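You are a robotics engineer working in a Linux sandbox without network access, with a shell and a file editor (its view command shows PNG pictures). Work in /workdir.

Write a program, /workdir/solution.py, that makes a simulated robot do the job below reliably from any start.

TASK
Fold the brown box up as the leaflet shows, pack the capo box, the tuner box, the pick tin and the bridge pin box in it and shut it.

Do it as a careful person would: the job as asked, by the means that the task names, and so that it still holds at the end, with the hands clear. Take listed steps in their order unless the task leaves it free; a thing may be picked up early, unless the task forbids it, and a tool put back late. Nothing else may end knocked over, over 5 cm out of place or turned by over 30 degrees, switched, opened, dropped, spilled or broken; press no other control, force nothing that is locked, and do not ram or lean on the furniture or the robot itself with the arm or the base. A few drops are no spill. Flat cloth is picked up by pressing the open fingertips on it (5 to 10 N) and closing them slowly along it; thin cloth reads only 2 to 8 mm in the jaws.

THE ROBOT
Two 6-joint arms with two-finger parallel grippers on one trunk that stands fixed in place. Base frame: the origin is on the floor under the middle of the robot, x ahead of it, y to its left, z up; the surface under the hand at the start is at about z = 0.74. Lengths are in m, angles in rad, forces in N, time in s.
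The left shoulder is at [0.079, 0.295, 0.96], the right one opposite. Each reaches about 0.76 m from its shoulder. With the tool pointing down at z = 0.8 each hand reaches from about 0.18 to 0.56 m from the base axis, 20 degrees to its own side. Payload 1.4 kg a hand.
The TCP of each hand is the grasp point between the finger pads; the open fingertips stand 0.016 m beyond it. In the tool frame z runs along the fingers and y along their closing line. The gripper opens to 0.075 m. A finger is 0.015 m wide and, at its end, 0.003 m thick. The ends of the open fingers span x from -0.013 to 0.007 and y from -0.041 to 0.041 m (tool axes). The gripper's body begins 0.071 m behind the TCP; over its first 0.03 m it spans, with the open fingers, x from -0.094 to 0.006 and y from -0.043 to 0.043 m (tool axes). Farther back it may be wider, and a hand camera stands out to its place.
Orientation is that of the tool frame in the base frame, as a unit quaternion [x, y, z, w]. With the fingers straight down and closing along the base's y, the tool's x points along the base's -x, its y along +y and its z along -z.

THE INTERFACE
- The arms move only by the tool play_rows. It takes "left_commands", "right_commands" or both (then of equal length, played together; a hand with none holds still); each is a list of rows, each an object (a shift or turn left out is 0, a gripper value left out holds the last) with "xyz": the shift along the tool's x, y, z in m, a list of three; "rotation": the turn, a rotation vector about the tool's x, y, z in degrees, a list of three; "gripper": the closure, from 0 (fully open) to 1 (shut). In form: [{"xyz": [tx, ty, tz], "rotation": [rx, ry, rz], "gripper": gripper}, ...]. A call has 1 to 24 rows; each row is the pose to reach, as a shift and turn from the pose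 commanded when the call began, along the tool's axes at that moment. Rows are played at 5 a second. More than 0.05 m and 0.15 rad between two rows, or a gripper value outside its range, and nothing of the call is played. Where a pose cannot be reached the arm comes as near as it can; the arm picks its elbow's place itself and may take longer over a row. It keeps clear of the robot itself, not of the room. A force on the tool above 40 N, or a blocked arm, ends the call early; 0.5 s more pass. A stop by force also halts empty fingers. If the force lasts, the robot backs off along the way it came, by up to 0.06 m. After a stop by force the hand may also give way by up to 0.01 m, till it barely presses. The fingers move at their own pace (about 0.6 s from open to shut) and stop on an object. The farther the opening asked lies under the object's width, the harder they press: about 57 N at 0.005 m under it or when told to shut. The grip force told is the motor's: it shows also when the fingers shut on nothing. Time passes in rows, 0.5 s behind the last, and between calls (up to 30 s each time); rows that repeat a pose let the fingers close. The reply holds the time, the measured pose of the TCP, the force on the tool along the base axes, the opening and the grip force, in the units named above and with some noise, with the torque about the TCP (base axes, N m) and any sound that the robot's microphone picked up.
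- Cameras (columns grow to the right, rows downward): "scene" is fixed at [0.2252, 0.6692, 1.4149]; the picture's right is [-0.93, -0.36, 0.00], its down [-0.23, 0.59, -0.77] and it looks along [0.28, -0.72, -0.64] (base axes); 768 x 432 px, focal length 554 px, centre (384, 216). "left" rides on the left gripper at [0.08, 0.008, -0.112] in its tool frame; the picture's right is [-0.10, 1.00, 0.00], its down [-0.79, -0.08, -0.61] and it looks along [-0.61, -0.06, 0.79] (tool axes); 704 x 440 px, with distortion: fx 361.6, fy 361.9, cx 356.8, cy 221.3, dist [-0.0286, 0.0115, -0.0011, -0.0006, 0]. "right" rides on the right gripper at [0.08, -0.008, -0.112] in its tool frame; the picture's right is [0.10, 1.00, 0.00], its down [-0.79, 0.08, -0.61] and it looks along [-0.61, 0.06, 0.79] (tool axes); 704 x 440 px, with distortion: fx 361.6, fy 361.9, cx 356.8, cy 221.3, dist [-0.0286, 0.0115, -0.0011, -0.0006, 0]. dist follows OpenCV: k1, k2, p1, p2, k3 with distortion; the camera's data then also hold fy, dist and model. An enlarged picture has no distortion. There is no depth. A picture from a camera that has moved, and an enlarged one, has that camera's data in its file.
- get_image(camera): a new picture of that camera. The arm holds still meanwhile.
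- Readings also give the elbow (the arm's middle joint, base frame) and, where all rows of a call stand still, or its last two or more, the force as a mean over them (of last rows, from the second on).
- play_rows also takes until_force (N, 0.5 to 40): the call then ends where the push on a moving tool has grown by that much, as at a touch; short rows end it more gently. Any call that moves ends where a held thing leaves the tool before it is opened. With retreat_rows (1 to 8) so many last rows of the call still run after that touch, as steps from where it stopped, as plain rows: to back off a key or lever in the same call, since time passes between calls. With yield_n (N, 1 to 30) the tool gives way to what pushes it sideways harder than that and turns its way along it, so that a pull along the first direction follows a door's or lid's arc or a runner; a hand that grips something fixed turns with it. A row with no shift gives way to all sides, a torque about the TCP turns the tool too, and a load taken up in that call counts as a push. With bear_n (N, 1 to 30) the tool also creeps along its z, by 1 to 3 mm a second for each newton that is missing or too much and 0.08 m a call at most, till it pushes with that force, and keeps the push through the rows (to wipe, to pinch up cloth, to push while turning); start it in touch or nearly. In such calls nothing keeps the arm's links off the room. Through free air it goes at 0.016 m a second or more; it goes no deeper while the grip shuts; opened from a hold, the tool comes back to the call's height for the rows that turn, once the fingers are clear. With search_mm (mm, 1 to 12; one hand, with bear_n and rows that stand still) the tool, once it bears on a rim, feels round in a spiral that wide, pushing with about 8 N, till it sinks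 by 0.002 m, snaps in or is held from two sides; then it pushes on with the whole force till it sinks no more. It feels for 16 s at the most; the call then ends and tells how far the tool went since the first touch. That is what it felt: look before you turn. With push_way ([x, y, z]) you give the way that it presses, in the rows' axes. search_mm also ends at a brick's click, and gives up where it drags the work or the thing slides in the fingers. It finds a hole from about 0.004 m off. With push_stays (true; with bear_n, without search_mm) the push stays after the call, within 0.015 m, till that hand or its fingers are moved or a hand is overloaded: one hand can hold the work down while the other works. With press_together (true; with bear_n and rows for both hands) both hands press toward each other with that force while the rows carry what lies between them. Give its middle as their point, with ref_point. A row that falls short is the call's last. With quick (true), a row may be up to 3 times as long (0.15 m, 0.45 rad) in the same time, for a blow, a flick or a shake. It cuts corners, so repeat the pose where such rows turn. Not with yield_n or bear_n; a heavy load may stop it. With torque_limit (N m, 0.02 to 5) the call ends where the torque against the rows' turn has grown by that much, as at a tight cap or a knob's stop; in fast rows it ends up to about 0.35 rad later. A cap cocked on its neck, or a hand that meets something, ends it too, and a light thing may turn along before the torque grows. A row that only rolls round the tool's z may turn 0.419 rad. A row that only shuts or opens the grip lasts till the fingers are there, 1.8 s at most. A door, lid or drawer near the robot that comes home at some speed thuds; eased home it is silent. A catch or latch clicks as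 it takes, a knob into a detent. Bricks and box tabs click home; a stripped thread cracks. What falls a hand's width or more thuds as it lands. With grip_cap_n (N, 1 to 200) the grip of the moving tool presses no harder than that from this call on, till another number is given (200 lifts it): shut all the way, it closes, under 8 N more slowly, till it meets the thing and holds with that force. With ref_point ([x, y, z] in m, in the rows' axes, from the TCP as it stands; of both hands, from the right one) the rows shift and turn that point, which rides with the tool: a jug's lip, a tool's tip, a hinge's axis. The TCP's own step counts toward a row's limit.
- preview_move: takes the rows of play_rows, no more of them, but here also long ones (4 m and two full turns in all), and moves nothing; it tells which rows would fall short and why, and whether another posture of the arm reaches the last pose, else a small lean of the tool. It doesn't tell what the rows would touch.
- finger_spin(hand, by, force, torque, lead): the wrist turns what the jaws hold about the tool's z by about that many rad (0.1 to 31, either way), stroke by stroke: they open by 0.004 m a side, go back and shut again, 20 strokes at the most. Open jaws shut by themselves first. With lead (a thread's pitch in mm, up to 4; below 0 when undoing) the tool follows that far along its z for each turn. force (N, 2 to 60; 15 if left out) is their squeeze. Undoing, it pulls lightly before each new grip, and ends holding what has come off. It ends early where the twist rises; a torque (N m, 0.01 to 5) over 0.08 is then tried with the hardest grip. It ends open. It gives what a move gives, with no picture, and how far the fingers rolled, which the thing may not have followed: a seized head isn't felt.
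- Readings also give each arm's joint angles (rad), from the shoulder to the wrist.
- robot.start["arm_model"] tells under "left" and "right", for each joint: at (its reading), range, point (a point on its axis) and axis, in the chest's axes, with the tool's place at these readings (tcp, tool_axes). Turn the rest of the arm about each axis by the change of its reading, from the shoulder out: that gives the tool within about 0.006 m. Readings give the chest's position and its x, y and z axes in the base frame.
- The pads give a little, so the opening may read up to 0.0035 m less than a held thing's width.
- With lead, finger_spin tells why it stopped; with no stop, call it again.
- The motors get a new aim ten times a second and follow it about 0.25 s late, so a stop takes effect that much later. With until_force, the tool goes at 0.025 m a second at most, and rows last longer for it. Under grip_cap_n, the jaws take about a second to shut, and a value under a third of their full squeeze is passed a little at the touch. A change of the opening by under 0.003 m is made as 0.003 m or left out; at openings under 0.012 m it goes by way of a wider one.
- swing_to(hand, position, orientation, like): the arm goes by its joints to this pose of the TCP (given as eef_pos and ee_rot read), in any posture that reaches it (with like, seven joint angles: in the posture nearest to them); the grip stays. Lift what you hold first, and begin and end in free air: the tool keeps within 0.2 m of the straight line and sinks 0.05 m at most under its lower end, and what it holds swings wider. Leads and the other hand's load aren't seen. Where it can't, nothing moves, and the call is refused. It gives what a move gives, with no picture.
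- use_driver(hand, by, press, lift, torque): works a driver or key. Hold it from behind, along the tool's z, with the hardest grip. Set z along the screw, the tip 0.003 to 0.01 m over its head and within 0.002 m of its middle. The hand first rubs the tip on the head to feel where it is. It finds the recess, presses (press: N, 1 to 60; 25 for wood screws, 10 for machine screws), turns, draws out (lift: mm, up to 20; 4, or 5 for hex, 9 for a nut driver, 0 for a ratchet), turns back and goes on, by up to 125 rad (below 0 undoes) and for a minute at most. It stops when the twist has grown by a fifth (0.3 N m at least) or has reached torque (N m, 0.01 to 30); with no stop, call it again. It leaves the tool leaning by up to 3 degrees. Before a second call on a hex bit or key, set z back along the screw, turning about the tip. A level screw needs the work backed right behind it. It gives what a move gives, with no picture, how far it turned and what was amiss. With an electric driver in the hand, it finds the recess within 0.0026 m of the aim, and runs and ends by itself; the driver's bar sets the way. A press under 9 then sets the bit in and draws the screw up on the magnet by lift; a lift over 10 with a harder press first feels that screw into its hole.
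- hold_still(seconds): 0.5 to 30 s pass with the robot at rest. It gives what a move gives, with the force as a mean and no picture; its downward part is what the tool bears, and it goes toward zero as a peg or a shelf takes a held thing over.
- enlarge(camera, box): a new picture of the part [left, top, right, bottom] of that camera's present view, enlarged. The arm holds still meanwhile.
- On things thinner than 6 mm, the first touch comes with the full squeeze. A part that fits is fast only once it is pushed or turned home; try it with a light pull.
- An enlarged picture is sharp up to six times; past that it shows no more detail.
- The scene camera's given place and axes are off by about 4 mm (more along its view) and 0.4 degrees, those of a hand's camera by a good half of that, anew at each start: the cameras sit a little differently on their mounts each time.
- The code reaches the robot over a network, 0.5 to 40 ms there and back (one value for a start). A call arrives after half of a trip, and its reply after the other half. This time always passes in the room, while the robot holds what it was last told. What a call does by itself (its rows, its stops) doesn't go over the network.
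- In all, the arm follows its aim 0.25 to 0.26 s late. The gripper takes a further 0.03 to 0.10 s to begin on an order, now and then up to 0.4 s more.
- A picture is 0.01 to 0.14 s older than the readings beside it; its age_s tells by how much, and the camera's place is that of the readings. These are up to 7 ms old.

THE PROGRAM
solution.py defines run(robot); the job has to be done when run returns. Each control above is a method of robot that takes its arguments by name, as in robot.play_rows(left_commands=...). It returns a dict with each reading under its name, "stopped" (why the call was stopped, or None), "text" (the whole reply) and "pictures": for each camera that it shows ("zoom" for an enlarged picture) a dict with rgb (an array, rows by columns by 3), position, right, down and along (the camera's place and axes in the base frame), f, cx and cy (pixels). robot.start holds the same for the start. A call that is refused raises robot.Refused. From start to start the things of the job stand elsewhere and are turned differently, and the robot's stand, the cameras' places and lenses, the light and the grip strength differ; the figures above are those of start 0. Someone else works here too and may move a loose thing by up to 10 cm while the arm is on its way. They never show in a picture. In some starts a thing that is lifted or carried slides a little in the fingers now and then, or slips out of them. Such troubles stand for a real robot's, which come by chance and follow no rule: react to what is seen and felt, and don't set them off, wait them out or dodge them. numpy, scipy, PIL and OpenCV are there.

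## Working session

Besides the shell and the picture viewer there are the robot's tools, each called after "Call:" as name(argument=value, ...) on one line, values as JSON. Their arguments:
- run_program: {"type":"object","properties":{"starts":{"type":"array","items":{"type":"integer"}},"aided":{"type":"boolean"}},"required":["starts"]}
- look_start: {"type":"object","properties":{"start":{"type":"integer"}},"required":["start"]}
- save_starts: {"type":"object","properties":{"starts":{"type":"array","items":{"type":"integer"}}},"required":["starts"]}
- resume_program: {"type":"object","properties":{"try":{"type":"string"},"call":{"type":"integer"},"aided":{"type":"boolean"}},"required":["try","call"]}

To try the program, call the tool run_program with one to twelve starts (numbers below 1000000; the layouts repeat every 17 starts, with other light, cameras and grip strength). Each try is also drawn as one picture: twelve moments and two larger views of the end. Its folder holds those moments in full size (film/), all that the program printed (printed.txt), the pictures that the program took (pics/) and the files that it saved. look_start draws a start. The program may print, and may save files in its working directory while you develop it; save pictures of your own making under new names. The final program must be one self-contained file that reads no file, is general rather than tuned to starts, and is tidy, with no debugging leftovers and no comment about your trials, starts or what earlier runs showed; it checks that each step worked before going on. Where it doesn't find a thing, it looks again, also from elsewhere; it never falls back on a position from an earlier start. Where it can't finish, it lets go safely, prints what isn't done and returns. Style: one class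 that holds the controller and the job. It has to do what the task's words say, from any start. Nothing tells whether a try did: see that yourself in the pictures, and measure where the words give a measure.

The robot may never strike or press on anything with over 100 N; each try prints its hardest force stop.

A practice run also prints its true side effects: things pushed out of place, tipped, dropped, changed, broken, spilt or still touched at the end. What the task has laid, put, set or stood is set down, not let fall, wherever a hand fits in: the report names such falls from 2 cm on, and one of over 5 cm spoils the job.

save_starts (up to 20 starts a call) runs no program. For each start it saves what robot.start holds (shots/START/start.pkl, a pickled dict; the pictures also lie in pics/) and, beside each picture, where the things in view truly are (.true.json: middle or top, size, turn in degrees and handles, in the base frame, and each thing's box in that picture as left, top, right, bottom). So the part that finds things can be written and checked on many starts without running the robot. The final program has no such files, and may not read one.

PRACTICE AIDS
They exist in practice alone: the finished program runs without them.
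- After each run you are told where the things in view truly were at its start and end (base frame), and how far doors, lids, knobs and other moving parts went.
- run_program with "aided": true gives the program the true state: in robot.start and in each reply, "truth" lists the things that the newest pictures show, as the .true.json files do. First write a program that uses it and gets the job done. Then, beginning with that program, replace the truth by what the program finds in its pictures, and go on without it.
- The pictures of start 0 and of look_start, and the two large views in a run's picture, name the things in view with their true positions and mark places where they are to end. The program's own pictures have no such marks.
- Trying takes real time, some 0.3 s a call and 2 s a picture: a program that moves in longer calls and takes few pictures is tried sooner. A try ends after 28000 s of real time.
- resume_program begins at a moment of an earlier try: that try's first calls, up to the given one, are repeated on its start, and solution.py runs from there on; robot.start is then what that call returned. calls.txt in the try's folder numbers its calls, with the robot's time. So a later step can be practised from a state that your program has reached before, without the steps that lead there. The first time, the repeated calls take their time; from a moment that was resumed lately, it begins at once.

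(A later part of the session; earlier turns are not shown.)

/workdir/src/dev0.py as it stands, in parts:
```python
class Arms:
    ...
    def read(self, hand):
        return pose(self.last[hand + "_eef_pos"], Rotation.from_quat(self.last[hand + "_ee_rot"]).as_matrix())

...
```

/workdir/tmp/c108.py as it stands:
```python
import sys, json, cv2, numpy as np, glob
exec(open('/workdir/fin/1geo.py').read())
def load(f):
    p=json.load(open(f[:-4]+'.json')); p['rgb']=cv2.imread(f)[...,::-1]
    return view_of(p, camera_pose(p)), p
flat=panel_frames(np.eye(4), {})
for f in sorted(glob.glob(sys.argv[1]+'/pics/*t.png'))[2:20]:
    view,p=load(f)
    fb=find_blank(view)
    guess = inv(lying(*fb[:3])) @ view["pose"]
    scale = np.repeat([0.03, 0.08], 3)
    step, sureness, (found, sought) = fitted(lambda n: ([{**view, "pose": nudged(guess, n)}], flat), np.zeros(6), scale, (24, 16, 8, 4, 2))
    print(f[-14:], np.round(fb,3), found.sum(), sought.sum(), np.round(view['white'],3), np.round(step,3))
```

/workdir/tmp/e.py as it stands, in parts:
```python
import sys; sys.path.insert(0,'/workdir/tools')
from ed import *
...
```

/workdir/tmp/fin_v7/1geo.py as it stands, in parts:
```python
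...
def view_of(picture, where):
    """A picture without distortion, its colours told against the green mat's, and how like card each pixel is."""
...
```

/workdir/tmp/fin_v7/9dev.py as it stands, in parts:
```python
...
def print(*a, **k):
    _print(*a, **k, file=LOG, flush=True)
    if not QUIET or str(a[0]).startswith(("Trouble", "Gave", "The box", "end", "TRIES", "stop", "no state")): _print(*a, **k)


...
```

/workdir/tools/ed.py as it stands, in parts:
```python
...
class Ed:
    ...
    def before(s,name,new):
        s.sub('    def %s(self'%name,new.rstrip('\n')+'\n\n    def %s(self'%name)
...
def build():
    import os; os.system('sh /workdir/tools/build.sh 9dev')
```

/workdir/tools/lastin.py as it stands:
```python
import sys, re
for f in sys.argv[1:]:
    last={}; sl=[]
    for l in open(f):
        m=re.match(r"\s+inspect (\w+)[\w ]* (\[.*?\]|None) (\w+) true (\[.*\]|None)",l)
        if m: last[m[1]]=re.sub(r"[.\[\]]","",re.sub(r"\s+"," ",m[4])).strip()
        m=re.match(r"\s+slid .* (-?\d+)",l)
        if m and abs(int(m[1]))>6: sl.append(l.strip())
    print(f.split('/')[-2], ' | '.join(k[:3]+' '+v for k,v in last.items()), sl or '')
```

View /workdir/tmp/m108.png

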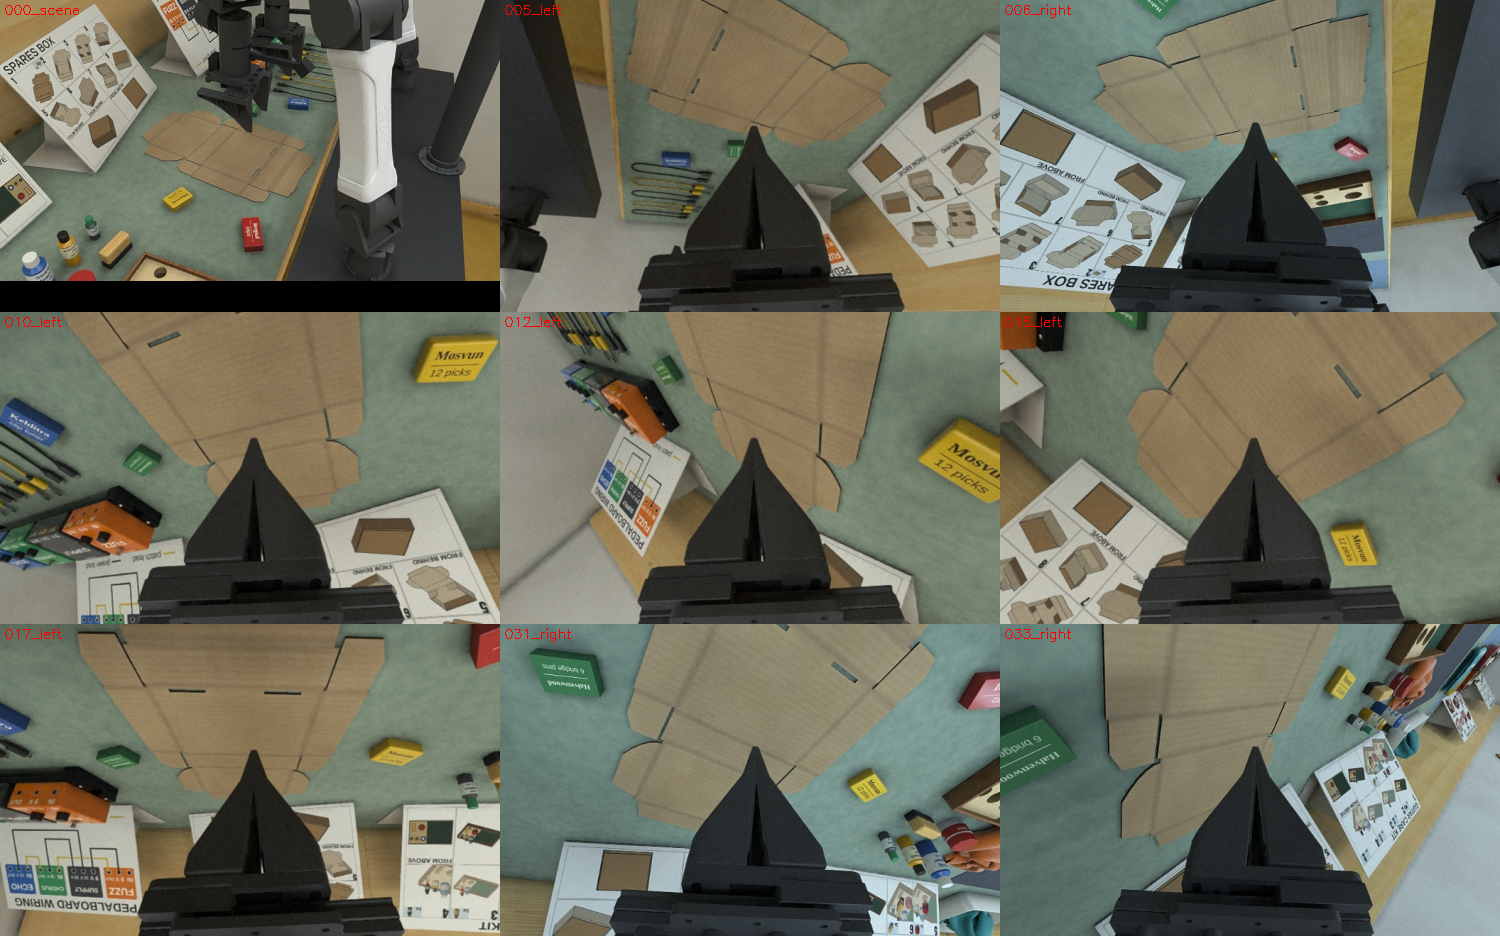

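```bash
cd /workdir; ls runs | wc -l; ls shots 2>/dev/null | tr '\n' ' '; cat > tmp/cast.py <<'E'
import sys, json, cv2, numpy as np, glob, re
runs={}
for d in sorted(glob.glob('/workdir/runs/*_start*')):
    k=int(re.search(r'start(\d+)',d).group(1))
    if glob.glob(d+'/pics/005_left.png') and glob.glob(d+'/pics/006_right.png'): runs[k]=d
print(len(runs))
out=[]
for k,d in sorted(runs.items()):
    row=[]
    for f in ('005_left','006_right'):
        rgb=cv2.GaussianBlur(cv2.imread(f'{d}/pics/{f}.png')[...,::-1].astype(np.float32),(0,0),0.8)+4
        hue,light=np.log(rgb[...,::2]/rgb[...,1:2]),rgb.mean(2)
        H,xe,ye=np.histogram2d(*hue[light>60].T,bins=(np.arange(-0.5,0.6,0.01),np.arange(-0.7,0.3,0.01)))
        H=cv2.GaussianBlur(H,(0,0),1.5)
        pk=np.argwhere((H==cv2.dilate(H,np.ones((7,7))))&(H>0.15*H.max()))
        pk=sorted(pk,key=lambda p:-H[tuple(p)])
        body=hue[380:420,250:450].reshape(-1,2).mean(0)
        row.append(' '.join('(%.2f %.2f %d)'%(xe[i]+.005,ye[j]+.005,H[i,j]) for i,j in pk[:3])+' b(%.2f %.2f)'%tuple(body))
    print(k,' | '.join(row))
E
python3 tmp/cast.py
```

```text
230
0 1 10 11 12 13 14 15 16 2 3 4 5 6 7 8 9 58
34 (0.14 -0.25 2790) (0.01 -0.05 2106) (-0.10 -0.11 1732) b(0.06 -0.12) | (-0.13 -0.11 2536) (0.11 -0.25 2106) (-0.02 -0.04 2000) b(-0.03 -0.08)
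37 (0.17 -0.30 3013) (0.02 -0.07 2758) (-0.10 -0.15 2432) b(0.09 -0.17) | (-0.07 -0.14 2994) (0.04 -0.06 1863) (0.19 -0.29 1417) b(0.03 -0.09)
39 (0.10 -0.08 2589) (-0.00 -0.16 2498) (0.24 -0.30 2262) b(0.17 -0.18) | (0.18 -0.27 2463) (-0.06 -0.12 2424) (0.04 -0.04 1708) b(0.05 -0.07)
40 (-0.07 -0.07 2688) (0.16 -0.20 2680) (0.03 -0.01 2562) b(0.06 -0.06) | (0.14 -0.20 3108) (-0.09 -0.07 2775) (0.01 -0.00 1961) b(0.01 -0.01)
41 (-0.14 -0.11 2809) (-0.02 -0.04 2573) (0.11 -0.25 2495) b(0.01 -0.11) | (0.12 -0.27 2569) (-0.13 -0.12 2475) (-0.02 -0.04 1965) b(-0.03 -0.09)
42 (0.18 -0.35 2792) (0.04 -0.12 2693) (-0.06 -0.20 2429) b(0.06 -0.18) | (0.20 -0.35 2496) (-0.05 -0.20 2477) (0.05 -0.11 2049) b(0.04 -0.12)
43 (0.20 -0.29 2515) (-0.03 -0.14 2400) (0.07 -0.08 2234) b(0.12 -0.15) | (0.16 -0.27 2784) (-0.08 -0.12 2255) (0.02 -0.05 1661) b(0.03 -0.10)
44 (-0.04 -0.19 3361) (0.06 -0.12 2699) (0.20 -0.35 1743) b(0.10 -0.19) | (0.18 -0.31 2824) (-0.07 -0.15 2395) (0.03 -0.07 2012) b(0.04 -0.12)
47 (-0.06 -0.12 2818) (0.18 -0.27 2439) (0.05 -0.05 2266) b(0.11 -0.15) | (0.19 -0.26 2888) (0.05 -0.04 1923) (-0.05 -0.11 1915) b(0.07 -0.08)
48 (-0.11 -0.10 3441) (-0.00 -0.04 2493) (0.13 -0.25 1953) b(0.04 -0.13) | (0.16 -0.27 3042) (-0.07 -0.12 2221) (0.02 -0.04 1735) b(0.02 -0.07)
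52 (-0.04 -0.00 3028) (-0.16 -0.07 2418) (0.09 -0.21 2389) b(-0.03 -0.03) | (-0.14 -0.09 2459) (0.12 -0.24 2361) (-0.02 -0.01 2068) b(-0.03 -0.04)
53 (0.01 -0.00 3489) (-0.06 -0.13 3068) (0.09 -0.27 1313) b(0.08 -0.10) | (0.16 -0.27 2385) (-0.09 -0.12 2201) (0.02 -0.04 2176) b(0.00 -0.05)
62 (0.01 -0.04 3091) (-0.11 -0.11 2328) (0.15 -0.26 2104) b(0.05 -0.10) | (0.20 -0.28 2576) (0.06 -0.06 2268) (-0.05 -0.14 2055) b(0.07 -0.10)
63 (-0.09 -0.09 3704) (0.03 -0.03 2220) (0.17 -0.24 1397) b(0.04 -0.05) | (0.14 -0.22 2308) (-0.12 -0.07 2137) (-0.01 -0.00 1841) b(-0.02 -0.01)
66 (-0.10 -0.10 3652) (0.01 -0.04 2439) (0.14 -0.25 1520) b(0.05 -0.12) | (-0.10 -0.09 2473) (0.14 -0.24 2312) (0.01 -0.03 1879) b(0.02 -0.07)
67 (0.03 -0.03 2557) (-0.09 -0.11 2536) (0.17 -0.26 1908) b(0.07 -0.10) | (0.15 -0.26 3130) (-0.09 -0.11 2109) (0.01 -0.04 1841) b(0.01 -0.06)
68 (0.18 -0.26 3138) (0.05 -0.04 2542) (-0.07 -0.12 1897) b(0.09 -0.10) | (-0.07 -0.13 2556) (0.18 -0.27 1998) (0.04 -0.05 1958) b(0.05 -0.08)
69 (0.07 -0.06 2707) (-0.05 -0.12 2549) (0.21 -0.27 2510) b(0.13 -0.15) | (-0.06 -0.12 2348) (0.20 -0.27 2095) (0.05 -0.05 1955) b(0.07 -0.09)
70 (0.01 -0.00 3608) (-0.08 -0.11 2880) (0.04 -0.06 1538) b(0.05 -0.08) | (0.15 -0.24 2572) (-0.08 -0.10 2356) (-0.00 -0.02 1810) b(0.02 -0.06)
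71 (0.05 -0.02 2916) (0.19 -0.23 2881) (-0.06 -0.09 2441) b(0.13 -0.13) | (-0.12 -0.05 3515) (-0.01 0.01 1952) (0.12 -0.19 1664) b(-0.02 -0.01)
72 (-0.14 -0.11 2746) (-0.02 -0.04 2537) (0.12 -0.26 2536) b(0.01 -0.13) | (-0.11 -0.13 3005) (0.14 -0.27 2319) (-0.00 -0.05 2033) b(-0.02 -0.08)
73 (0.11 -0.22 2704) (-0.02 -0.01 2427) (-0.13 -0.08 2289) b(0.01 -0.09) | (0.19 -0.26 2456) (-0.05 -0.11 2159) (0.05 -0.04 1581) b(0.05 -0.07)
74 (0.04 -0.04 2792) (0.17 -0.25 2644) (-0.07 -0.11 2507) b(0.07 -0.09) | (0.14 -0.23 2785) (-0.10 -0.09 2634) (-0.00 -0.01 1914) b(-0.00 -0.05)
75 (-0.12 -0.11 2706) (-0.01 -0.03 2520) (0.13 -0.25 2395) b(0.02 -0.10) | (-0.07 -0.13 2460) (0.18 -0.28 2335) (0.04 -0.05 1947) b(0.04 -0.09)
76 (0.20 -0.28 2816) (0.06 -0.06 2667) (-0.04 -0.13 2495) b(0.10 -0.11) | (0.14 -0.26 2535) (-0.09 -0.12 2441) (0.01 -0.03 1487) b(0.01 -0.07)
77 (0.03 -0.06 2571) (-0.08 -0.14 2383) (0.18 -0.28 2274) b(0.10 -0.17) | (0.18 -0.30 2618) (-0.07 -0.16 2315) (0.04 -0.07 1895) b(0.05 -0.11)
78 (-0.08 -0.09 3652) (0.02 -0.03 2246) (0.16 -0.24 2009) b(0.06 -0.09) | (0.17 -0.22 2777) (-0.07 -0.08 2331) (0.02 -0.00 1805) b(0.04 -0.04)
79 (0.04 -0.07 2735) (-0.07 -0.14 2272) (0.18 -0.29 2093) b(0.07 -0.11) | (0.16 -0.29 2682) (0.02 -0.06 2118) (-0.08 -0.13 1813) b(0.03 -0.10)
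80 (-0.12 -0.12 3586) (-0.00 -0.05 2435) (0.14 -0.28 1427) b(0.04 -0.14) | (0.17 -0.28 2364) (-0.08 -0.12 2236) (0.03 -0.05 1893) b(0.04 -0.10)
81 (-0.01 -0.03 2781) (-0.13 -0.10 2649) (0.12 -0.25 2496) b(0.03 -0.13) | (0.15 -0.25 3042) (0.01 -0.03 2216) (-0.10 -0.10 2024) b(0.01 -0.06)
82 (-0.13 -0.09 3143) (-0.01 -0.02 2820) (0.13 -0.24 1787) b(0.01 -0.08) | (0.17 -0.24 3276) (-0.09 -0.09 2225) (0.02 -0.01 2017) b(0.01 -0.02)
83 (-0.08 -0.10 3471) (0.03 -0.03 2642) (0.16 -0.25 1599) b(0.05 -0.09) | (0.13 -0.24 2589) (-0.12 -0.09 2348) (-0.01 -0.02 2052) b(-0.01 -0.04)
84 (-0.03 -0.17 3407) (0.07 -0.09 2872) (0.22 -0.32 2414) b(0.10 -0.15) | (0.16 -0.30 2779) (-0.09 -0.15 1902) (0.01 -0.07 1826) b(0.01 -0.11)
85 (0.11 -0.20 3035) (-0.01 -0.00 2757) (-0.13 -0.06 2051) b(0.03 -0.07) | (-0.13 -0.05 2604) (0.12 -0.20 2178) (-0.02 0.02 2029) b(-0.03 0.01)
86 (0.04 -0.05 2686) (0.17 -0.27 2354) (-0.07 -0.12 2167) b(0.11 -0.15) | (-0.12 -0.09 2305) (0.13 -0.24 2143) (-0.01 -0.01 1957) b(-0.02 -0.04)
87 (-0.12 -0.11 2868) (0.14 -0.26 2619) (-0.00 -0.04 2590) b(0.02 -0.09) | (0.26 -0.33 2394) (-0.00 -0.17 2194) (0.11 -0.10 2153) b(0.13 -0.15)
88 (0.19 -0.34 3044) (0.05 -0.11 2818) (-0.06 -0.19 2471) b(0.11 -0.19) | (-0.05 -0.20 3401) (0.05 -0.11 1953) (0.19 -0.35 1694) b(0.06 -0.17)
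89 (-0.06 -0.14 2995) (0.05 -0.06 2715) (0.19 -0.29 2463) b(0.09 -0.14) | (-0.09 -0.13 2882) (0.17 -0.28 2315) (0.03 -0.05 1959) b(0.01 -0.06)
90 (-0.06 -0.13 2842) (0.19 -0.27 2753) (0.05 -0.05 2635) b(0.11 -0.15) | (0.07 -0.21 2876) (-0.18 -0.07 2446) (-0.07 0.01 1750) b(-0.09 -0.01)
91 (0.03 -0.02 3028) (0.16 -0.24 2614) (-0.08 -0.09 2473) b(0.09 -0.12) | (0.19 -0.27 2892) (-0.06 -0.13 2409) (0.05 -0.05 1952) b(0.06 -0.08)
92 (-0.00 -0.03 2694) (-0.11 -0.11 2566) (0.14 -0.25 2501) b(0.05 -0.12) | (-0.11 -0.12 2160) (0.15 -0.26 2023) (0.01 -0.04 1712) b(0.00 -0.06)
93 (0.17 -0.24 2430) (0.03 -0.02 2408) (-0.09 -0.09 2356) b(0.07 -0.08) | (0.17 -0.25 2529) (-0.08 -0.10 2476) (0.03 -0.02 2102) b(0.02 -0.04)
94 (0.03 -0.07 2454) (0.17 -0.29 2004) (-0.08 -0.15 1836) b(0.04 -0.08) | (0.12 -0.27 2797) (-0.12 -0.13 1865) (-0.02 -0.05 1792) b(-0.02 -0.08)
95 (-0.16 -0.09 3743) (-0.05 -0.02 2720) (0.08 -0.24 2050) b(-0.04 -0.08) | (0.16 -0.31 2551) (-0.09 -0.16 2261) (0.02 -0.08 2036) b(0.02 -0.13)
96 (0.01 -0.03 3156) (-0.10 -0.10 2541) (0.14 -0.25 2401) b(0.05 -0.10) | (0.14 -0.26 2910) (0.01 -0.03 2206) (-0.11 -0.11 1923) b(0.00 -0.07)
97 (-0.11 -0.14 4025) (0.01 -0.07 2262) (0.15 -0.29 1502) b(0.05 -0.15) | (0.20 -0.30 2478) (-0.06 -0.15 2282) (0.05 -0.07 1913) b(0.06 -0.10)
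98 (-0.03 -0.15 2618) (0.21 -0.30 2504) (0.07 -0.07 2390) b(0.15 -0.20) | (0.18 -0.31 2786) (0.04 -0.08 1909) (-0.05 -0.15 1834) b(0.06 -0.14)
99 (-0.01 -0.16 3268) (0.10 -0.09 2714) (0.23 -0.31 1872) b(0.16 -0.18) | (0.17 -0.22 3182) (-0.08 -0.06 2223) (0.03 0.01 2049) b(0.04 -0.01)
100 (-0.07 -0.15 3661) (0.04 -0.08 2447) (0.18 -0.30 1596) b(0.09 -0.17) | (-0.06 -0.16 2169) (0.19 -0.32 2163) (0.05 -0.09 1797) b(0.07 -0.15)
101 (-0.10 -0.10 2672) (0.01 -0.02 2603) (0.15 -0.25 2004) b(0.06 -0.08) | (0.21 -0.29 2855) (-0.04 -0.14 1907) (0.06 -0.06 1791) b(0.07 -0.10)
102 (0.15 -0.25 2907) (0.03 -0.05 2522) (-0.09 -0.11 1921) b(0.06 -0.12) | (-0.09 -0.08 2646) (0.15 -0.22 2168) (0.02 -0.01 2126) b(0.01 -0.01)
103 (0.03 -0.04 2699) (0.16 -0.26 2425) (-0.08 -0.11 2202) b(0.05 -0.08) | (0.15 -0.25 2310) (-0.10 -0.10 2068) (0.01 -0.02 1961) b(0.00 -0.04)
104 (0.01 -0.00 3100) (-0.10 -0.08 2992) (0.16 -0.22 2920) b(0.03 -0.04) | (0.18 -0.23 2259) (0.03 -0.02 2139) (-0.08 -0.09 2001) b(0.02 -0.01)
105 (0.04 -0.02 2774) (0.17 -0.24 2744) (-0.08 -0.09 2270) b(0.09 -0.10) | (-0.08 -0.10 3280) (0.04 -0.03 1964) (0.18 -0.25 1553) b(0.02 -0.02)
106 (0.15 -0.28 2871) (-0.09 -0.14 2819) (0.01 -0.06 2451) b(0.04 -0.15) | (-0.07 -0.13 2678) (0.17 -0.28 2373) (0.03 -0.05 1896) b(0.03 -0.09)
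107 (0.06 -0.04 2616) (0.19 -0.25 2463) (-0.05 -0.11 2273) b(0.11 -0.12) | (0.19 -0.25 2720) (-0.05 -0.11 2276) (0.05 -0.03 1686) b(0.07 -0.06)
108 (0.01 -0.07 2856) (0.15 -0.30 2172) (-0.11 -0.15 2115) b(0.05 -0.16) | (0.05 -0.19 2652) (-0.21 -0.05 2348) (-0.09 0.03 1916) b(-0.13 0.03)
109 (0.01 -0.04 2470) (0.15 -0.26 2341) (-0.10 -0.12 2283) b(0.06 -0.13) | (-0.09 -0.14 2251) (0.16 -0.28 2144) (0.02 -0.05 1739) b(0.02 -0.09)
```

```bash
cd /workdir; cat > tmp/cast2.py <<'E'
import sys, json, cv2, numpy as np, glob, re
from multiprocessing import Pool
cv2.setNumThreads(1)
def old(hue,light):
    mat = (hue.mean(2) < -0.075) & (hue.mean(2) > -0.2) & (abs(hue[..., 0] + 0.08) < 0.13) & (light > 60)
    return np.median(hue[mat], 0) if mat.sum() > 2000 else np.array([-0.1, -0.12])
def mat_hue(hues):
    counts = np.histogram2d(*hues.T, bins=100, range=[(-0.5, 0.5)] * 2)[0]
    counts = np.log(cv2.GaussianBlur(counts, (0, 0), 1.5) + 100)
    red, blue = np.mgrid[-30:11, -30:6]
    score = 2 * counts[red + 50, blue + 50] + counts[red + 75, blue + 35] + counts[red + 61, blue + 57] - ((red + 8) ** 2 + (blue + 12) ** 2) / 100
    peak = (np.array([red.flat[score.argmax()], blue.flat[score.argmax()]]) + 0.5) / 100
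    s2=np.where(np.hypot(red-peak[0]*100,blue-peak[1]*100)>7,score,0).max()
    return np.median(hues[np.linalg.norm(hues - peak, axis=1) < 0.07], 0), score.max()-s2
def one(f):
    rgb=cv2.GaussianBlur(cv2.imread(f)[...,::-1].astype(np.float32),(0,0),0.8)+4
    hue,light=np.log(rgb[...,::2]/rgb[...,1:2]),rgb.mean(2)
    n,m=mat_hue(hue[light>60])
    return np.r_[old(hue,light),n,m]
if __name__=='__main__':
  with Pool(8) as P:
    for d in sorted(sum((glob.glob('/workdir/runs/%s_start*'%a) for a in sys.argv[1:]),[])):
        s=d.split('/')[-1]
        for cam in ('left','right','scene'):
            fs=sorted(glob.glob(f'{d}/pics/*_{cam}.png'))
            r=np.array(P.map(one,fs)); med=np.median(r[:,2:4],0)
            eo,en=np.linalg.norm(r[:,:2]-med,axis=1),np.linalg.norm(r[:,2:4]-med,axis=1)
            s+=' | %s n%d (%.2f %.2f) old %.3f new %.3f m%.1f'%(cam[0],len(fs),*med,eo.max(),en.max(),r[:,4].min())
            if en.max()>0.05: s+=' '+fs[en.argmax()][-13:]
        print(s)
E
nproc; time python3 tmp/cast2.py 143 146 149
```

```text
2
143_start76 | l n40 (-0.05 -0.14) old 0.008 new 0.007 m6.6 | r n40 (-0.10 -0.12) old 0.011 new 0.010 m5.9 | s n1 (-0.05 -0.15) old 0.000 new 0.000 m6.2
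143_start77 | l n37 (-0.09 -0.14) old 0.016 new 0.017 m3.7 | r n37 (-0.08 -0.16) old 0.018 new 0.018 m5.1 | s n2 (-0.08 -0.14) old 0.002 new 0.002 m6.5
143_start79 | l n38 (-0.07 -0.15) old 0.013 new 0.014 m5.5 | r n41 (-0.09 -0.14) old 0.017 new 0.017 m6.0 | s n2 (-0.10 -0.15) old 0.002 new 0.001 m4.1
143_start80 | l n51 (-0.12 -0.13) old 0.011 new 0.011 m5.4 | r n42 (-0.08 -0.13) old 0.012 new 0.013 m5.8 | s n2 (-0.09 -0.11) old 0.001 new 0.000 m4.8
143_start81 | l n39 (-0.14 -0.11) old 0.016 new 0.016 m4.1 | r n39 (-0.10 -0.11) old 0.017 new 0.017 m2.0 | s n3 (-0.12 -0.08) old 0.002 new 0.001 m5.7
143_start82 | l n44 (-0.14 -0.10) old 0.010 new 0.011 m2.7 | r n44 (-0.10 -0.10) old 0.014 new 0.015 m6.3 | s n2 (-0.14 -0.08) old 0.001 new 0.001 m4.2
143_start83 | l n41 (-0.09 -0.11) old 0.011 new 0.011 m5.4 | r n38 (-0.12 -0.10) old 0.013 new 0.013 m6.2 | s n4 (-0.14 -0.09) old 0.001 new 0.001 m5.3
143_start84 | l n39 (-0.04 -0.18) old 0.010 new 0.010 m5.2 | r n40 (-0.10 -0.16) old 0.010 new 0.011 m5.1 | s n1 (-0.08 -0.15) old 0.000 new 0.000 m6.4
146_start85 | l n43 (-0.14 -0.06) old 0.020 new 0.020 m3.8 | r n43 (-0.13 -0.06) old 0.019 new 0.019 m5.4 | s n3 (-0.11 -0.07) old 0.001 new 0.001 m5.9
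146_start86 | l n42 (-0.08 -0.13) old 0.017 new 0.017 m4.5 | r n44 (-0.12 -0.09) old 0.016 new 0.016 m6.0 | s n1 (-0.07 -0.14) old 0.000 new 0.000 m7.2
146_start87 | l n42 (-0.12 -0.11) old 0.007 new 0.007 m5.6 | r n43 (-0.00 -0.18) old 0.016 new 0.015 m7.4 | s n4 (-0.13 -0.09) old 0.002 new 0.001 m3.7
146_start88 | l n43 (-0.06 -0.19) old 0.013 new 0.014 m0.9 | r n39 (-0.06 -0.21) old 0.011 new 0.011 m4.4 | s n2 (-0.10 -0.18) old 0.001 new 0.000 m3.9
146_start90 | l n46 (-0.06 -0.13) old 0.013 new 0.013 m2.9 | r n41 (-0.18 -0.07) old 0.016 new 0.016 m3.1 | s n5 (-0.09 -0.12) old 0.001 new 0.001 m5.0
146_start91 | l n39 (-0.09 -0.10) old 0.013 new 0.014 m3.2 | r n38 (-0.06 -0.13) old 0.014 new 0.015 m6.8 | s n3 (-0.08 -0.11) old 0.002 new 0.002 m5.6
146_start92 | l n42 (-0.12 -0.11) old 0.020 new 0.020 m1.7 | r n44 (-0.11 -0.12) old 0.019 new 0.020 m5.4 | s n3 (-0.12 -0.10) old 0.003 new 0.001 m1.2
146_start93 | l n40 (-0.10 -0.09) old 0.012 new 0.013 m5.1 | r n42 (-0.09 -0.10) old 0.011 new 0.010 m6.4 | s n2 (-0.05 -0.11) old 0.002 new 0.001 m6.3
146_start94 | l n43 (-0.08 -0.15) old 0.023 new 0.023 m4.4 | r n39 (-0.13 -0.13) old 0.022 new 0.023 m5.3 | s n2 (-0.04 -0.18) old 0.002 new 0.001 m6.0
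146_start95 | l n40 (-0.17 -0.10) old 0.009 new 0.009 m4.4 | r n42 (-0.10 -0.16) old 0.010 new 0.010 m5.5 | s n1 (-0.13 -0.14) old 0.001 new 0.000 m4.2
146_start96 | l n40 (-0.11 -0.11) old 0.012 new 0.011 m5.6 | r n46 (-0.11 -0.12) old 0.014 new 0.014 m6.4 | s n1 (-0.10 -0.13) old 0.001 new 0.000 m6.7
146_start97 | l n43 (-0.11 -0.15) old 0.011 new 0.011 m3.4 | r n41 (-0.06 -0.15) old 0.011 new 0.011 m2.3 | s n2 (-0.08 -0.17) old 0.002 new 0.001 m3.3
149_start100 | l n41 (-0.08 -0.16) old 0.010 new 0.010 m4.2 | r n41 (-0.06 -0.17) old 0.012 new 0.012 m1.9 | s n4 (-0.02 -0.19) old 0.001 new 0.001 m6.2
149_start101 | l n39 (-0.10 -0.10) old 0.013 new 0.013 m5.2 | r n39 (-0.04 -0.14) old 0.013 new 0.013 m5.7 | s n1 (-0.04 -0.14) old 0.001 new 0.000 m7.0
149_start102 | l n42 (-0.10 -0.11) old 0.015 new 0.016 m4.6 | r n44 (-0.10 -0.08) old 0.015 new 0.016 m6.3 | s n3 (-0.12 -0.08) old 0.001 new 0.001 m4.7
149_start103 | l n42 (-0.09 -0.12) old 0.021 new 0.021 m4.5 | r n45 (-0.10 -0.11) old 0.020 new 0.021 m6.1 | s n2 (-0.13 -0.09) old 0.001 new 0.000 m4.6
149_start104 | l n48 (-0.10 -0.08) old 0.007 new 0.008 m6.6 | r n43 (-0.08 -0.10) old 0.009 new 0.009 m6.4 | s n4 (-0.09 -0.08) old 0.002 new 0.002 m4.3
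149_start105 | l n41 (-0.09 -0.09) old 0.010 new 0.011 m3.9 | r n40 (-0.08 -0.10) old 0.009 new 0.010 m6.5 | s n2 (-0.09 -0.10) old 0.000 new 0.000 m6.5
149_start106 | l n42 (-0.10 -0.14) old 0.007 new 0.008 m5.5 | r n43 (-0.08 -0.13) old 0.019 new 0.018 m6.3 | s n2 (-0.13 -0.13) old 0.003 new 0.001 m2.8
149_start107 | l n40 (-0.05 -0.11) old 0.011 new 0.014 m2.8 | r n38 (-0.05 -0.11) old 0.015 new 0.019 m6.1 | s n4 (-0.04 -0.17) old 0.002 new 0.001 m5.7
149_start108 | l n28 (-0.11 -0.15) old 0.006 new 0.006 m6.3 | r n28 (-0.21 -0.05) old 0.282 new 0.008 m4.3 | s n1 (-0.11 -0.15) old 0.001 new 0.000 m6.5
149_start109 | l n41 (-0.10 -0.12) old 0.018 new 0.019 m1.8 | r n40 (-0.10 -0.14) old 0.013 new 0.013 m5.0 | s n3 (-0.10 -0.13) old 0.004 new 0.003 m5.3
149_start98 | l n40 (-0.04 -0.15) old 0.014 new 0.014 m5.5 | r n40 (-0.06 -0.17) old 0.021 new 0.021 m2.4 | s n3 (-0.04 -0.16) old 0.001 new 0.001 m5.4
149_start99 | l n42 (-0.02 -0.17) old 0.011 new 0.011 m2.1 | r n39 (-0.09 -0.07) old 0.016 new 0.015 m6.5 | s n3 (-0.09 -0.10) old 0.002 new 0.001 m5.6
real	1m10.355s
user	2m8.917s
sys	0m9.288s
```

```bash
cd /workdir; cat > tmp/e1.py <<'E'
import sys; sys.path.insert(0,'/workdir/tools'); from ed import *
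G.before('view_of','''def mat_hue(hues):
    """The green mat's hue among a picture's: whatever the colour cast, those of card and white paper lie at fixed steps from it."""
    counts = np.log(cv2.GaussianBlur(np.histogram2d(*hues.T, bins=100, range=[(-0.5, 0.5)] * 2)[0], (0, 0), 1.5) + 100)
    red, blue = np.mgrid[20:61, 20:56].reshape(2, -1)
    score = 2 * counts[red, blue] + counts[red + 25, blue - 15] + counts[red + 11, blue + 7] - ((red - 42) ** 2 + (blue - 38) ** 2) / 100
    peak = (np.array([red, blue])[:, score.argmax()] - 49.5) / 100
    return np.median([peak, *hues[np.linalg.norm(hues - peak, axis=1) < 0.07][::20]], 0)


''')
G.sub('''    mat = (hue.mean(2) < -0.075) & (hue.mean(2) > -0.2) & (abs(hue[..., 0] + 0.08) < 0.13) & (light > 60)
    green = np.median(hue[mat], 0) if mat.sum() > 2000 else np.array([-0.1, -0.12])
''','''    green = mat_hue(hue[light > 60])
''')
build()
E
python3 tmp/e1.py; grep -n -B3 -A22 "^def mat_hue" fin/1geo.py; python3 tmp/c108.py runs/149_start108 | tail -9; python3 tools/lastin.py runs/149_*/log.txt; grep -h "under\|slid" runs/149_*/log.txt | sort | awk '{print}' | head -70 | cut -c1-100 | tr '\n' ';'
```

```text
s/027_left.png [ 0.378 -0.002 -2.     1.033] 230.0 239 (0.107+0.155j) [-0.036 -0.01  -0.011 -0.027  0.083  0.007]
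/031_right.png [  0.43    0.026 -16.      0.862] 192.0 245 (0.193+0.069j) [ 0.02   0.03   0.037  0.051 -0.127  0.112]
/033_right.png [ 4.50e-01  1.00e-02 -1.60e+01  7.99e-01] 53.0 227 (0.136+0.088j) [ 0.001 -0.014  0.005 -0.037 -0.007  0.017]
/036_right.png [ 0.242  0.118 44.     0.095] 0.0 47 (-0.029+0.188j) [0. 0. 0. 0. 0. 0.]
/038_right.png [  0.426   0.038 -34.      0.833] 50.0 264 (0.187+0.066j) [ 0.048  0.032  0.024  0.099 -0.139 -0.024]
/041_right.png [ 0.526 -0.17  20.     0.099] 0.0 15 (-0.023+0.187j) [0. 0. 0. 0. 0. 0.]
/043_right.png [ 0.406  0.018 -2.     0.833] 194.0 236 (0.159+0.066j) [-0.036 -0.011  0.016 -0.022  0.098 -0.02 ]
/046_right.png [ 0.414 -0.206  8.     0.09 ] 0.0 17 (-0.033+0.193j) [0. 0. 0. 0. 0. 0.]
/048_right.png [0.474 0.022 4.    0.546] 134.0 272 (0.105+0.101j) [ 0.032 -0.024  0.02  -0.043 -0.097  0.01 ]
149_start100 cap -27 35 12 90 0 | tun 25 -37 12 89 0 | pic 23 41 11 90 0 | bri -27 -44 11 90 0 
149_start101 cap -29 35 12 90 0 | tun 22 -39 12 90 0 | pic 21 41 11 90 0 | bri -29 -43 11 90 0 
149_start102 cap -29 33 12 90 0 | tun 20 -35 12 91 0 | pic 21 41 11 90 0 | bri -29 -43 11 90 0 
149_start103 cap -29 36 12 90 0 | tun 21 -39 12 90 0 | pic 22 45 11 88 0 | bri -27 -41 11 90 0 
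149_start104 cap -28 33 12 90 0 | tun 18 -39 12 90 0 | pic 21 41 11 90 0 | bri -25 -45 11 90 0 
149_start105 cap -30 32 12 90 0 | tun 23 -38 12 91 0 | pic 20 45 11 89 0 | bri -28 -45 11 90 0 
149_start106 cap -29 33 12 91 0 | tun 24 -38 12 92 0 | pic 23 41 11 91 0 | bri -28 -41 11 91 0 
149_start107 cap -28 34 12 90 0 | tun 22 -40 12 92 0 | pic 23 37 11 90 0 | bri -29 -45 11 90 0 
149_start108  
149_start109 cap -27 35 12 90 0 | tun 19 -40 12 90 0 | pic 21 39 11 90 0 | bri -27 -45 11 90 0 
149_start98 cap -27 36 12 90 0 | tun 21 -37 12 90 0 | pic 21 42 11 90 0 | bri -28 -43 11 90 0 
149_start99 cap -29 37 12 91 0 | tun 23 -36 12 92 0 | pic 20 44 11 91 0 | bri -27 -41 11 91 0 
   slid bridge pin box share 0.45 -2;   slid bridge pin box share 0.81 2;   slid bridge pin box share 0.84 0;   slid bridge pin box share 0.87 0;   slid bridge pin box share 0.87 2;   slid bridge pin box share 0.88 2;   slid bridge pin box share 0.89 -4;   slid bridge pin box share 0.89 0;   slid bridge pin box share 0.90 -2;   slid bridge pin box share 0.90 0;   slid bridge pin box share 0.91 4;   slid capo box share 0.92 -2;   slid capo box share 0.93 -2;   slid capo box share 0.94 -4;   slid capo box share 0.94 0;   slid capo box share 0.95 -2;   slid capo box share 0.95 0;   slid capo box share 0.96 -2;   slid capo box share 0.96 0;   slid capo box share 0.96 0;   slid capo box share 0.97 0;   slid capo box share 0.97 2;   slid pick tin share 0.80 -2;   slid pick tin share 0.85 6;   slid pick tin share 0.88 -2;   slid pick tin share 0.88 0;   slid pick tin share 0.88 0;   slid pick tin share 0.88 2;   slid pick tin share 0.90 -2;   slid pick tin share 0.90 0;   slid pick tin share 0.92 0;   slid pick tin share 0.93 0;   slid pick tin share 0.94 -2;   slid tuner box share 0.90 2;   slid tuner box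 share 0.91 -2;   slid tuner box share 0.91 2;   slid tuner box share 0.91 2;   slid tuner box share 0.92 -2;   slid tuner box share 0.92 2;   slid tuner box share 0.93 -2;   slid tuner box share 0.93 -2;   slid tuner box share 0.93 2;   slid tuner box share 0.95 2;   slid tuner box share 0.95 4;   under bridge pin box 0.88;   under bridge pin box 0.91;   under bridge pin box 0.91;   under bridge pin box 0.92;   under bridge pin box 0.92;   under bridge pin box 0.94;   under bridge pin box 0.94;   under bridge pin box 0.95;   under bridge pin box 0.97;   under bridge pin box 0.97;   under capo box 0.12;   under capo box 0.93;   under capo box 0.95;   under capo box 0.95;   under capo box 0.96;   under capo box 0.96;   under capo box 0.96;   under capo box 0.97;   under capo box 0.97;   under capo box 0.97;   under capo box 0.98;   under pick tin 0.91;   under pick tin 0.92;   under pick tin 0.92;   under pick tin 0.93;   under pick tin 0.93;Traceback (most recent call last):
  File "/workdir/tmp/e1.py", line 2, in <module>
    G.before('view_of','''def mat_hue(hues):
    ~~~~~~~~^^^^^^^^^^^^^^^^^^^^^^^^^^^^^^^^
        """The green mat's hue among a picture's: whatever the colour cast, those of card and white paper lie at fixed steps from it."""
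        ^^^^^^^^^^^^^^^^^^^^^^^^^^^^^^^^^^^^^^^^^^^^^^^^^^^^^^^^^^^^^^^^^^^^^^^^^^^^^^^^^^^^^^^^^^^^^^^^^^^^^^^^^^^^^^^^^^^^^^^^^^^^^^^^
    ...<6 lines>...
    
    
    ''')
    ^^^^
  File "/workdir/tools/ed.py", line 16, in before
    s.sub('    def %s(self'%name,new.rstrip('\n')+'\n\n    def %s(self'%name)
    ~~~~~^^^^^^^^^^^^^^^^^^^^^^^^^^^^^^^^^^^^^^^^^^^^^^^^^^^^^^^^^^^^^^^^^^^^
  File "/workdir/tools/ed.py", line 5, in sub
    assert s.t.count(a)>=1,a
           ^^^^^^^^^^^^^^^
AssertionError:     def view_of(self
```

```bash
cd /workdir; sed -i "s/^G.before('view_of','''/G.sub('def view_of(','''/; s/^''')\$/def view_of(''')/" tmp/e1.py; python3 - <<'E'
t=open('/workdir/tmp/e1.py').read()
t=t.replace("    green = mat_hue(hue[light > 60])\ndef view_of(''')","    green = mat_hue(hue[light > 60])\n''')")
open('/workdir/tmp/e1.py','w').write(t)
E
python3 tmp/e1.py; grep -n -B3 -A22 "^def mat_hue" fin/1geo.py; python3 tmp/c108.py runs/149_start108 | tail -9; cat fin/opts.py
```

```text
323-    return cv2.convexHull(spots.astype(np.float32))[:, 0]
324-
325-
326:def mat_hue(hues):
327-    """The green mat's hue among a picture's: whatever the colour cast, those of card and white paper lie at fixed steps from it."""
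328-    counts = np.log(cv2.GaussianBlur(np.histogram2d(*hues.T, bins=100, range=[(-0.5, 0.5)] * 2)[0], (0, 0), 1.5) + 100)
329-    red, blue = np.mgrid[20:61, 20:56].reshape(2, -1)
330-    score = 2 * counts[red, blue] + counts[red + 25, blue - 15] + counts[red + 11, blue + 7] - ((red - 42) ** 2 + (blue - 38) ** 2) / 100
331-    peak = (np.array([red, blue])[:, score.argmax()] - 49.5) / 100
332-    return np.median([peak, *hues[np.linalg.norm(hues - peak, axis=1) < 0.07][::20]], 0)
333-
334-
335-def view_of(picture, where):
336-    """A picture without distortion, its colours told against the green mat's, and how like card each pixel is."""
337-    focal, centre = np.array([picture["f"], picture.get("fy") or picture["f"]]), np.array([picture["cx"], picture["cy"]])
338-    rgb = np.asarray(picture["rgb"], np.float32)
339-    if picture.get("dist") is not None:
340-        rgb = cv2.undistort(rgb, np.vstack([np.column_stack([np.diag(focal), centre]), (0, 0, 1)]), np.array(picture["dist"]))
341-    rgb = cv2.GaussianBlur(rgb, (0, 0), 0.8) + 4
342-    hue, light = np.log(rgb[..., ::2] / rgb[..., 1:2]), rgb.mean(2)
343-    green = mat_hue(hue[light > 60])
344-    hue -= green
345-    depth = np.clip((hue - (0.24, -0.12)) @ (0.16, -0.26) / 0.093, 0, 1)
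346-    off = np.linalg.norm(hue - (0.24, -0.12) - depth[..., None] * (0.16, -0.26), axis=2)
347-    card = np.clip((0.12 - off) / 0.05, -1, 1) * (light > 38)
348-    bare = (np.linalg.norm(hue, axis=2) < 0.1) & (light > 0.4 * np.median(light))
s/027_left.png [ 0.378 -0.002 -2.     1.033] 230.0 239 (0.108+0.154j) [-0.036 -0.01  -0.011 -0.027  0.083  0.007]
/031_right.png [  0.43    0.026 -16.      0.865] 190.0 244 (0.21+0.051j) [ 0.02   0.03   0.037  0.051 -0.127  0.112]
/033_right.png [ 4.50e-01  1.40e-02 -1.60e+01  8.27e-01] 59.0 227 (0.211+0.055j) [ 0.001 -0.014  0.009 -0.034 -0.003  0.016]
/036_right.png [4.34e-01 2.00e-03 1.20e+01 7.00e-01] 46.0 249 (0.215+0.048j) [-0.039  0.     0.017  0.025  0.102  0.01 ]
/038_right.png [  0.426   0.034 -34.      0.84 ] 50.0 267 (0.211+0.05j) [ 0.045  0.026  0.019  0.086 -0.14  -0.013]
/041_right.png [0.394 0.054 4.    0.873] 76.0 212 (0.208+0.044j) [ 0.014 -0.022  0.043 -0.086  0.026 -0.016]
/043_right.png [ 0.406  0.018 -2.     0.837] 194.0 236 (0.211+0.044j) [-0.036 -0.011  0.016 -0.022  0.098 -0.02 ]
/046_right.png [0.414 0.026 0.    0.992] 192.0 196 (0.207+0.044j) [-0.053  0.004  0.027  0.017  0.13   0.027]
/048_right.png [0.478 0.03  4.    0.994] 134.0 276 (0.204+0.053j) [ 0.019 -0.022  0.024 -0.041 -0.064  0.015]
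STOP, STOP_AT, TRACE, SNAP, WATCH, PATCH = (), 1, (), False, (), ''

QUIET=True
```

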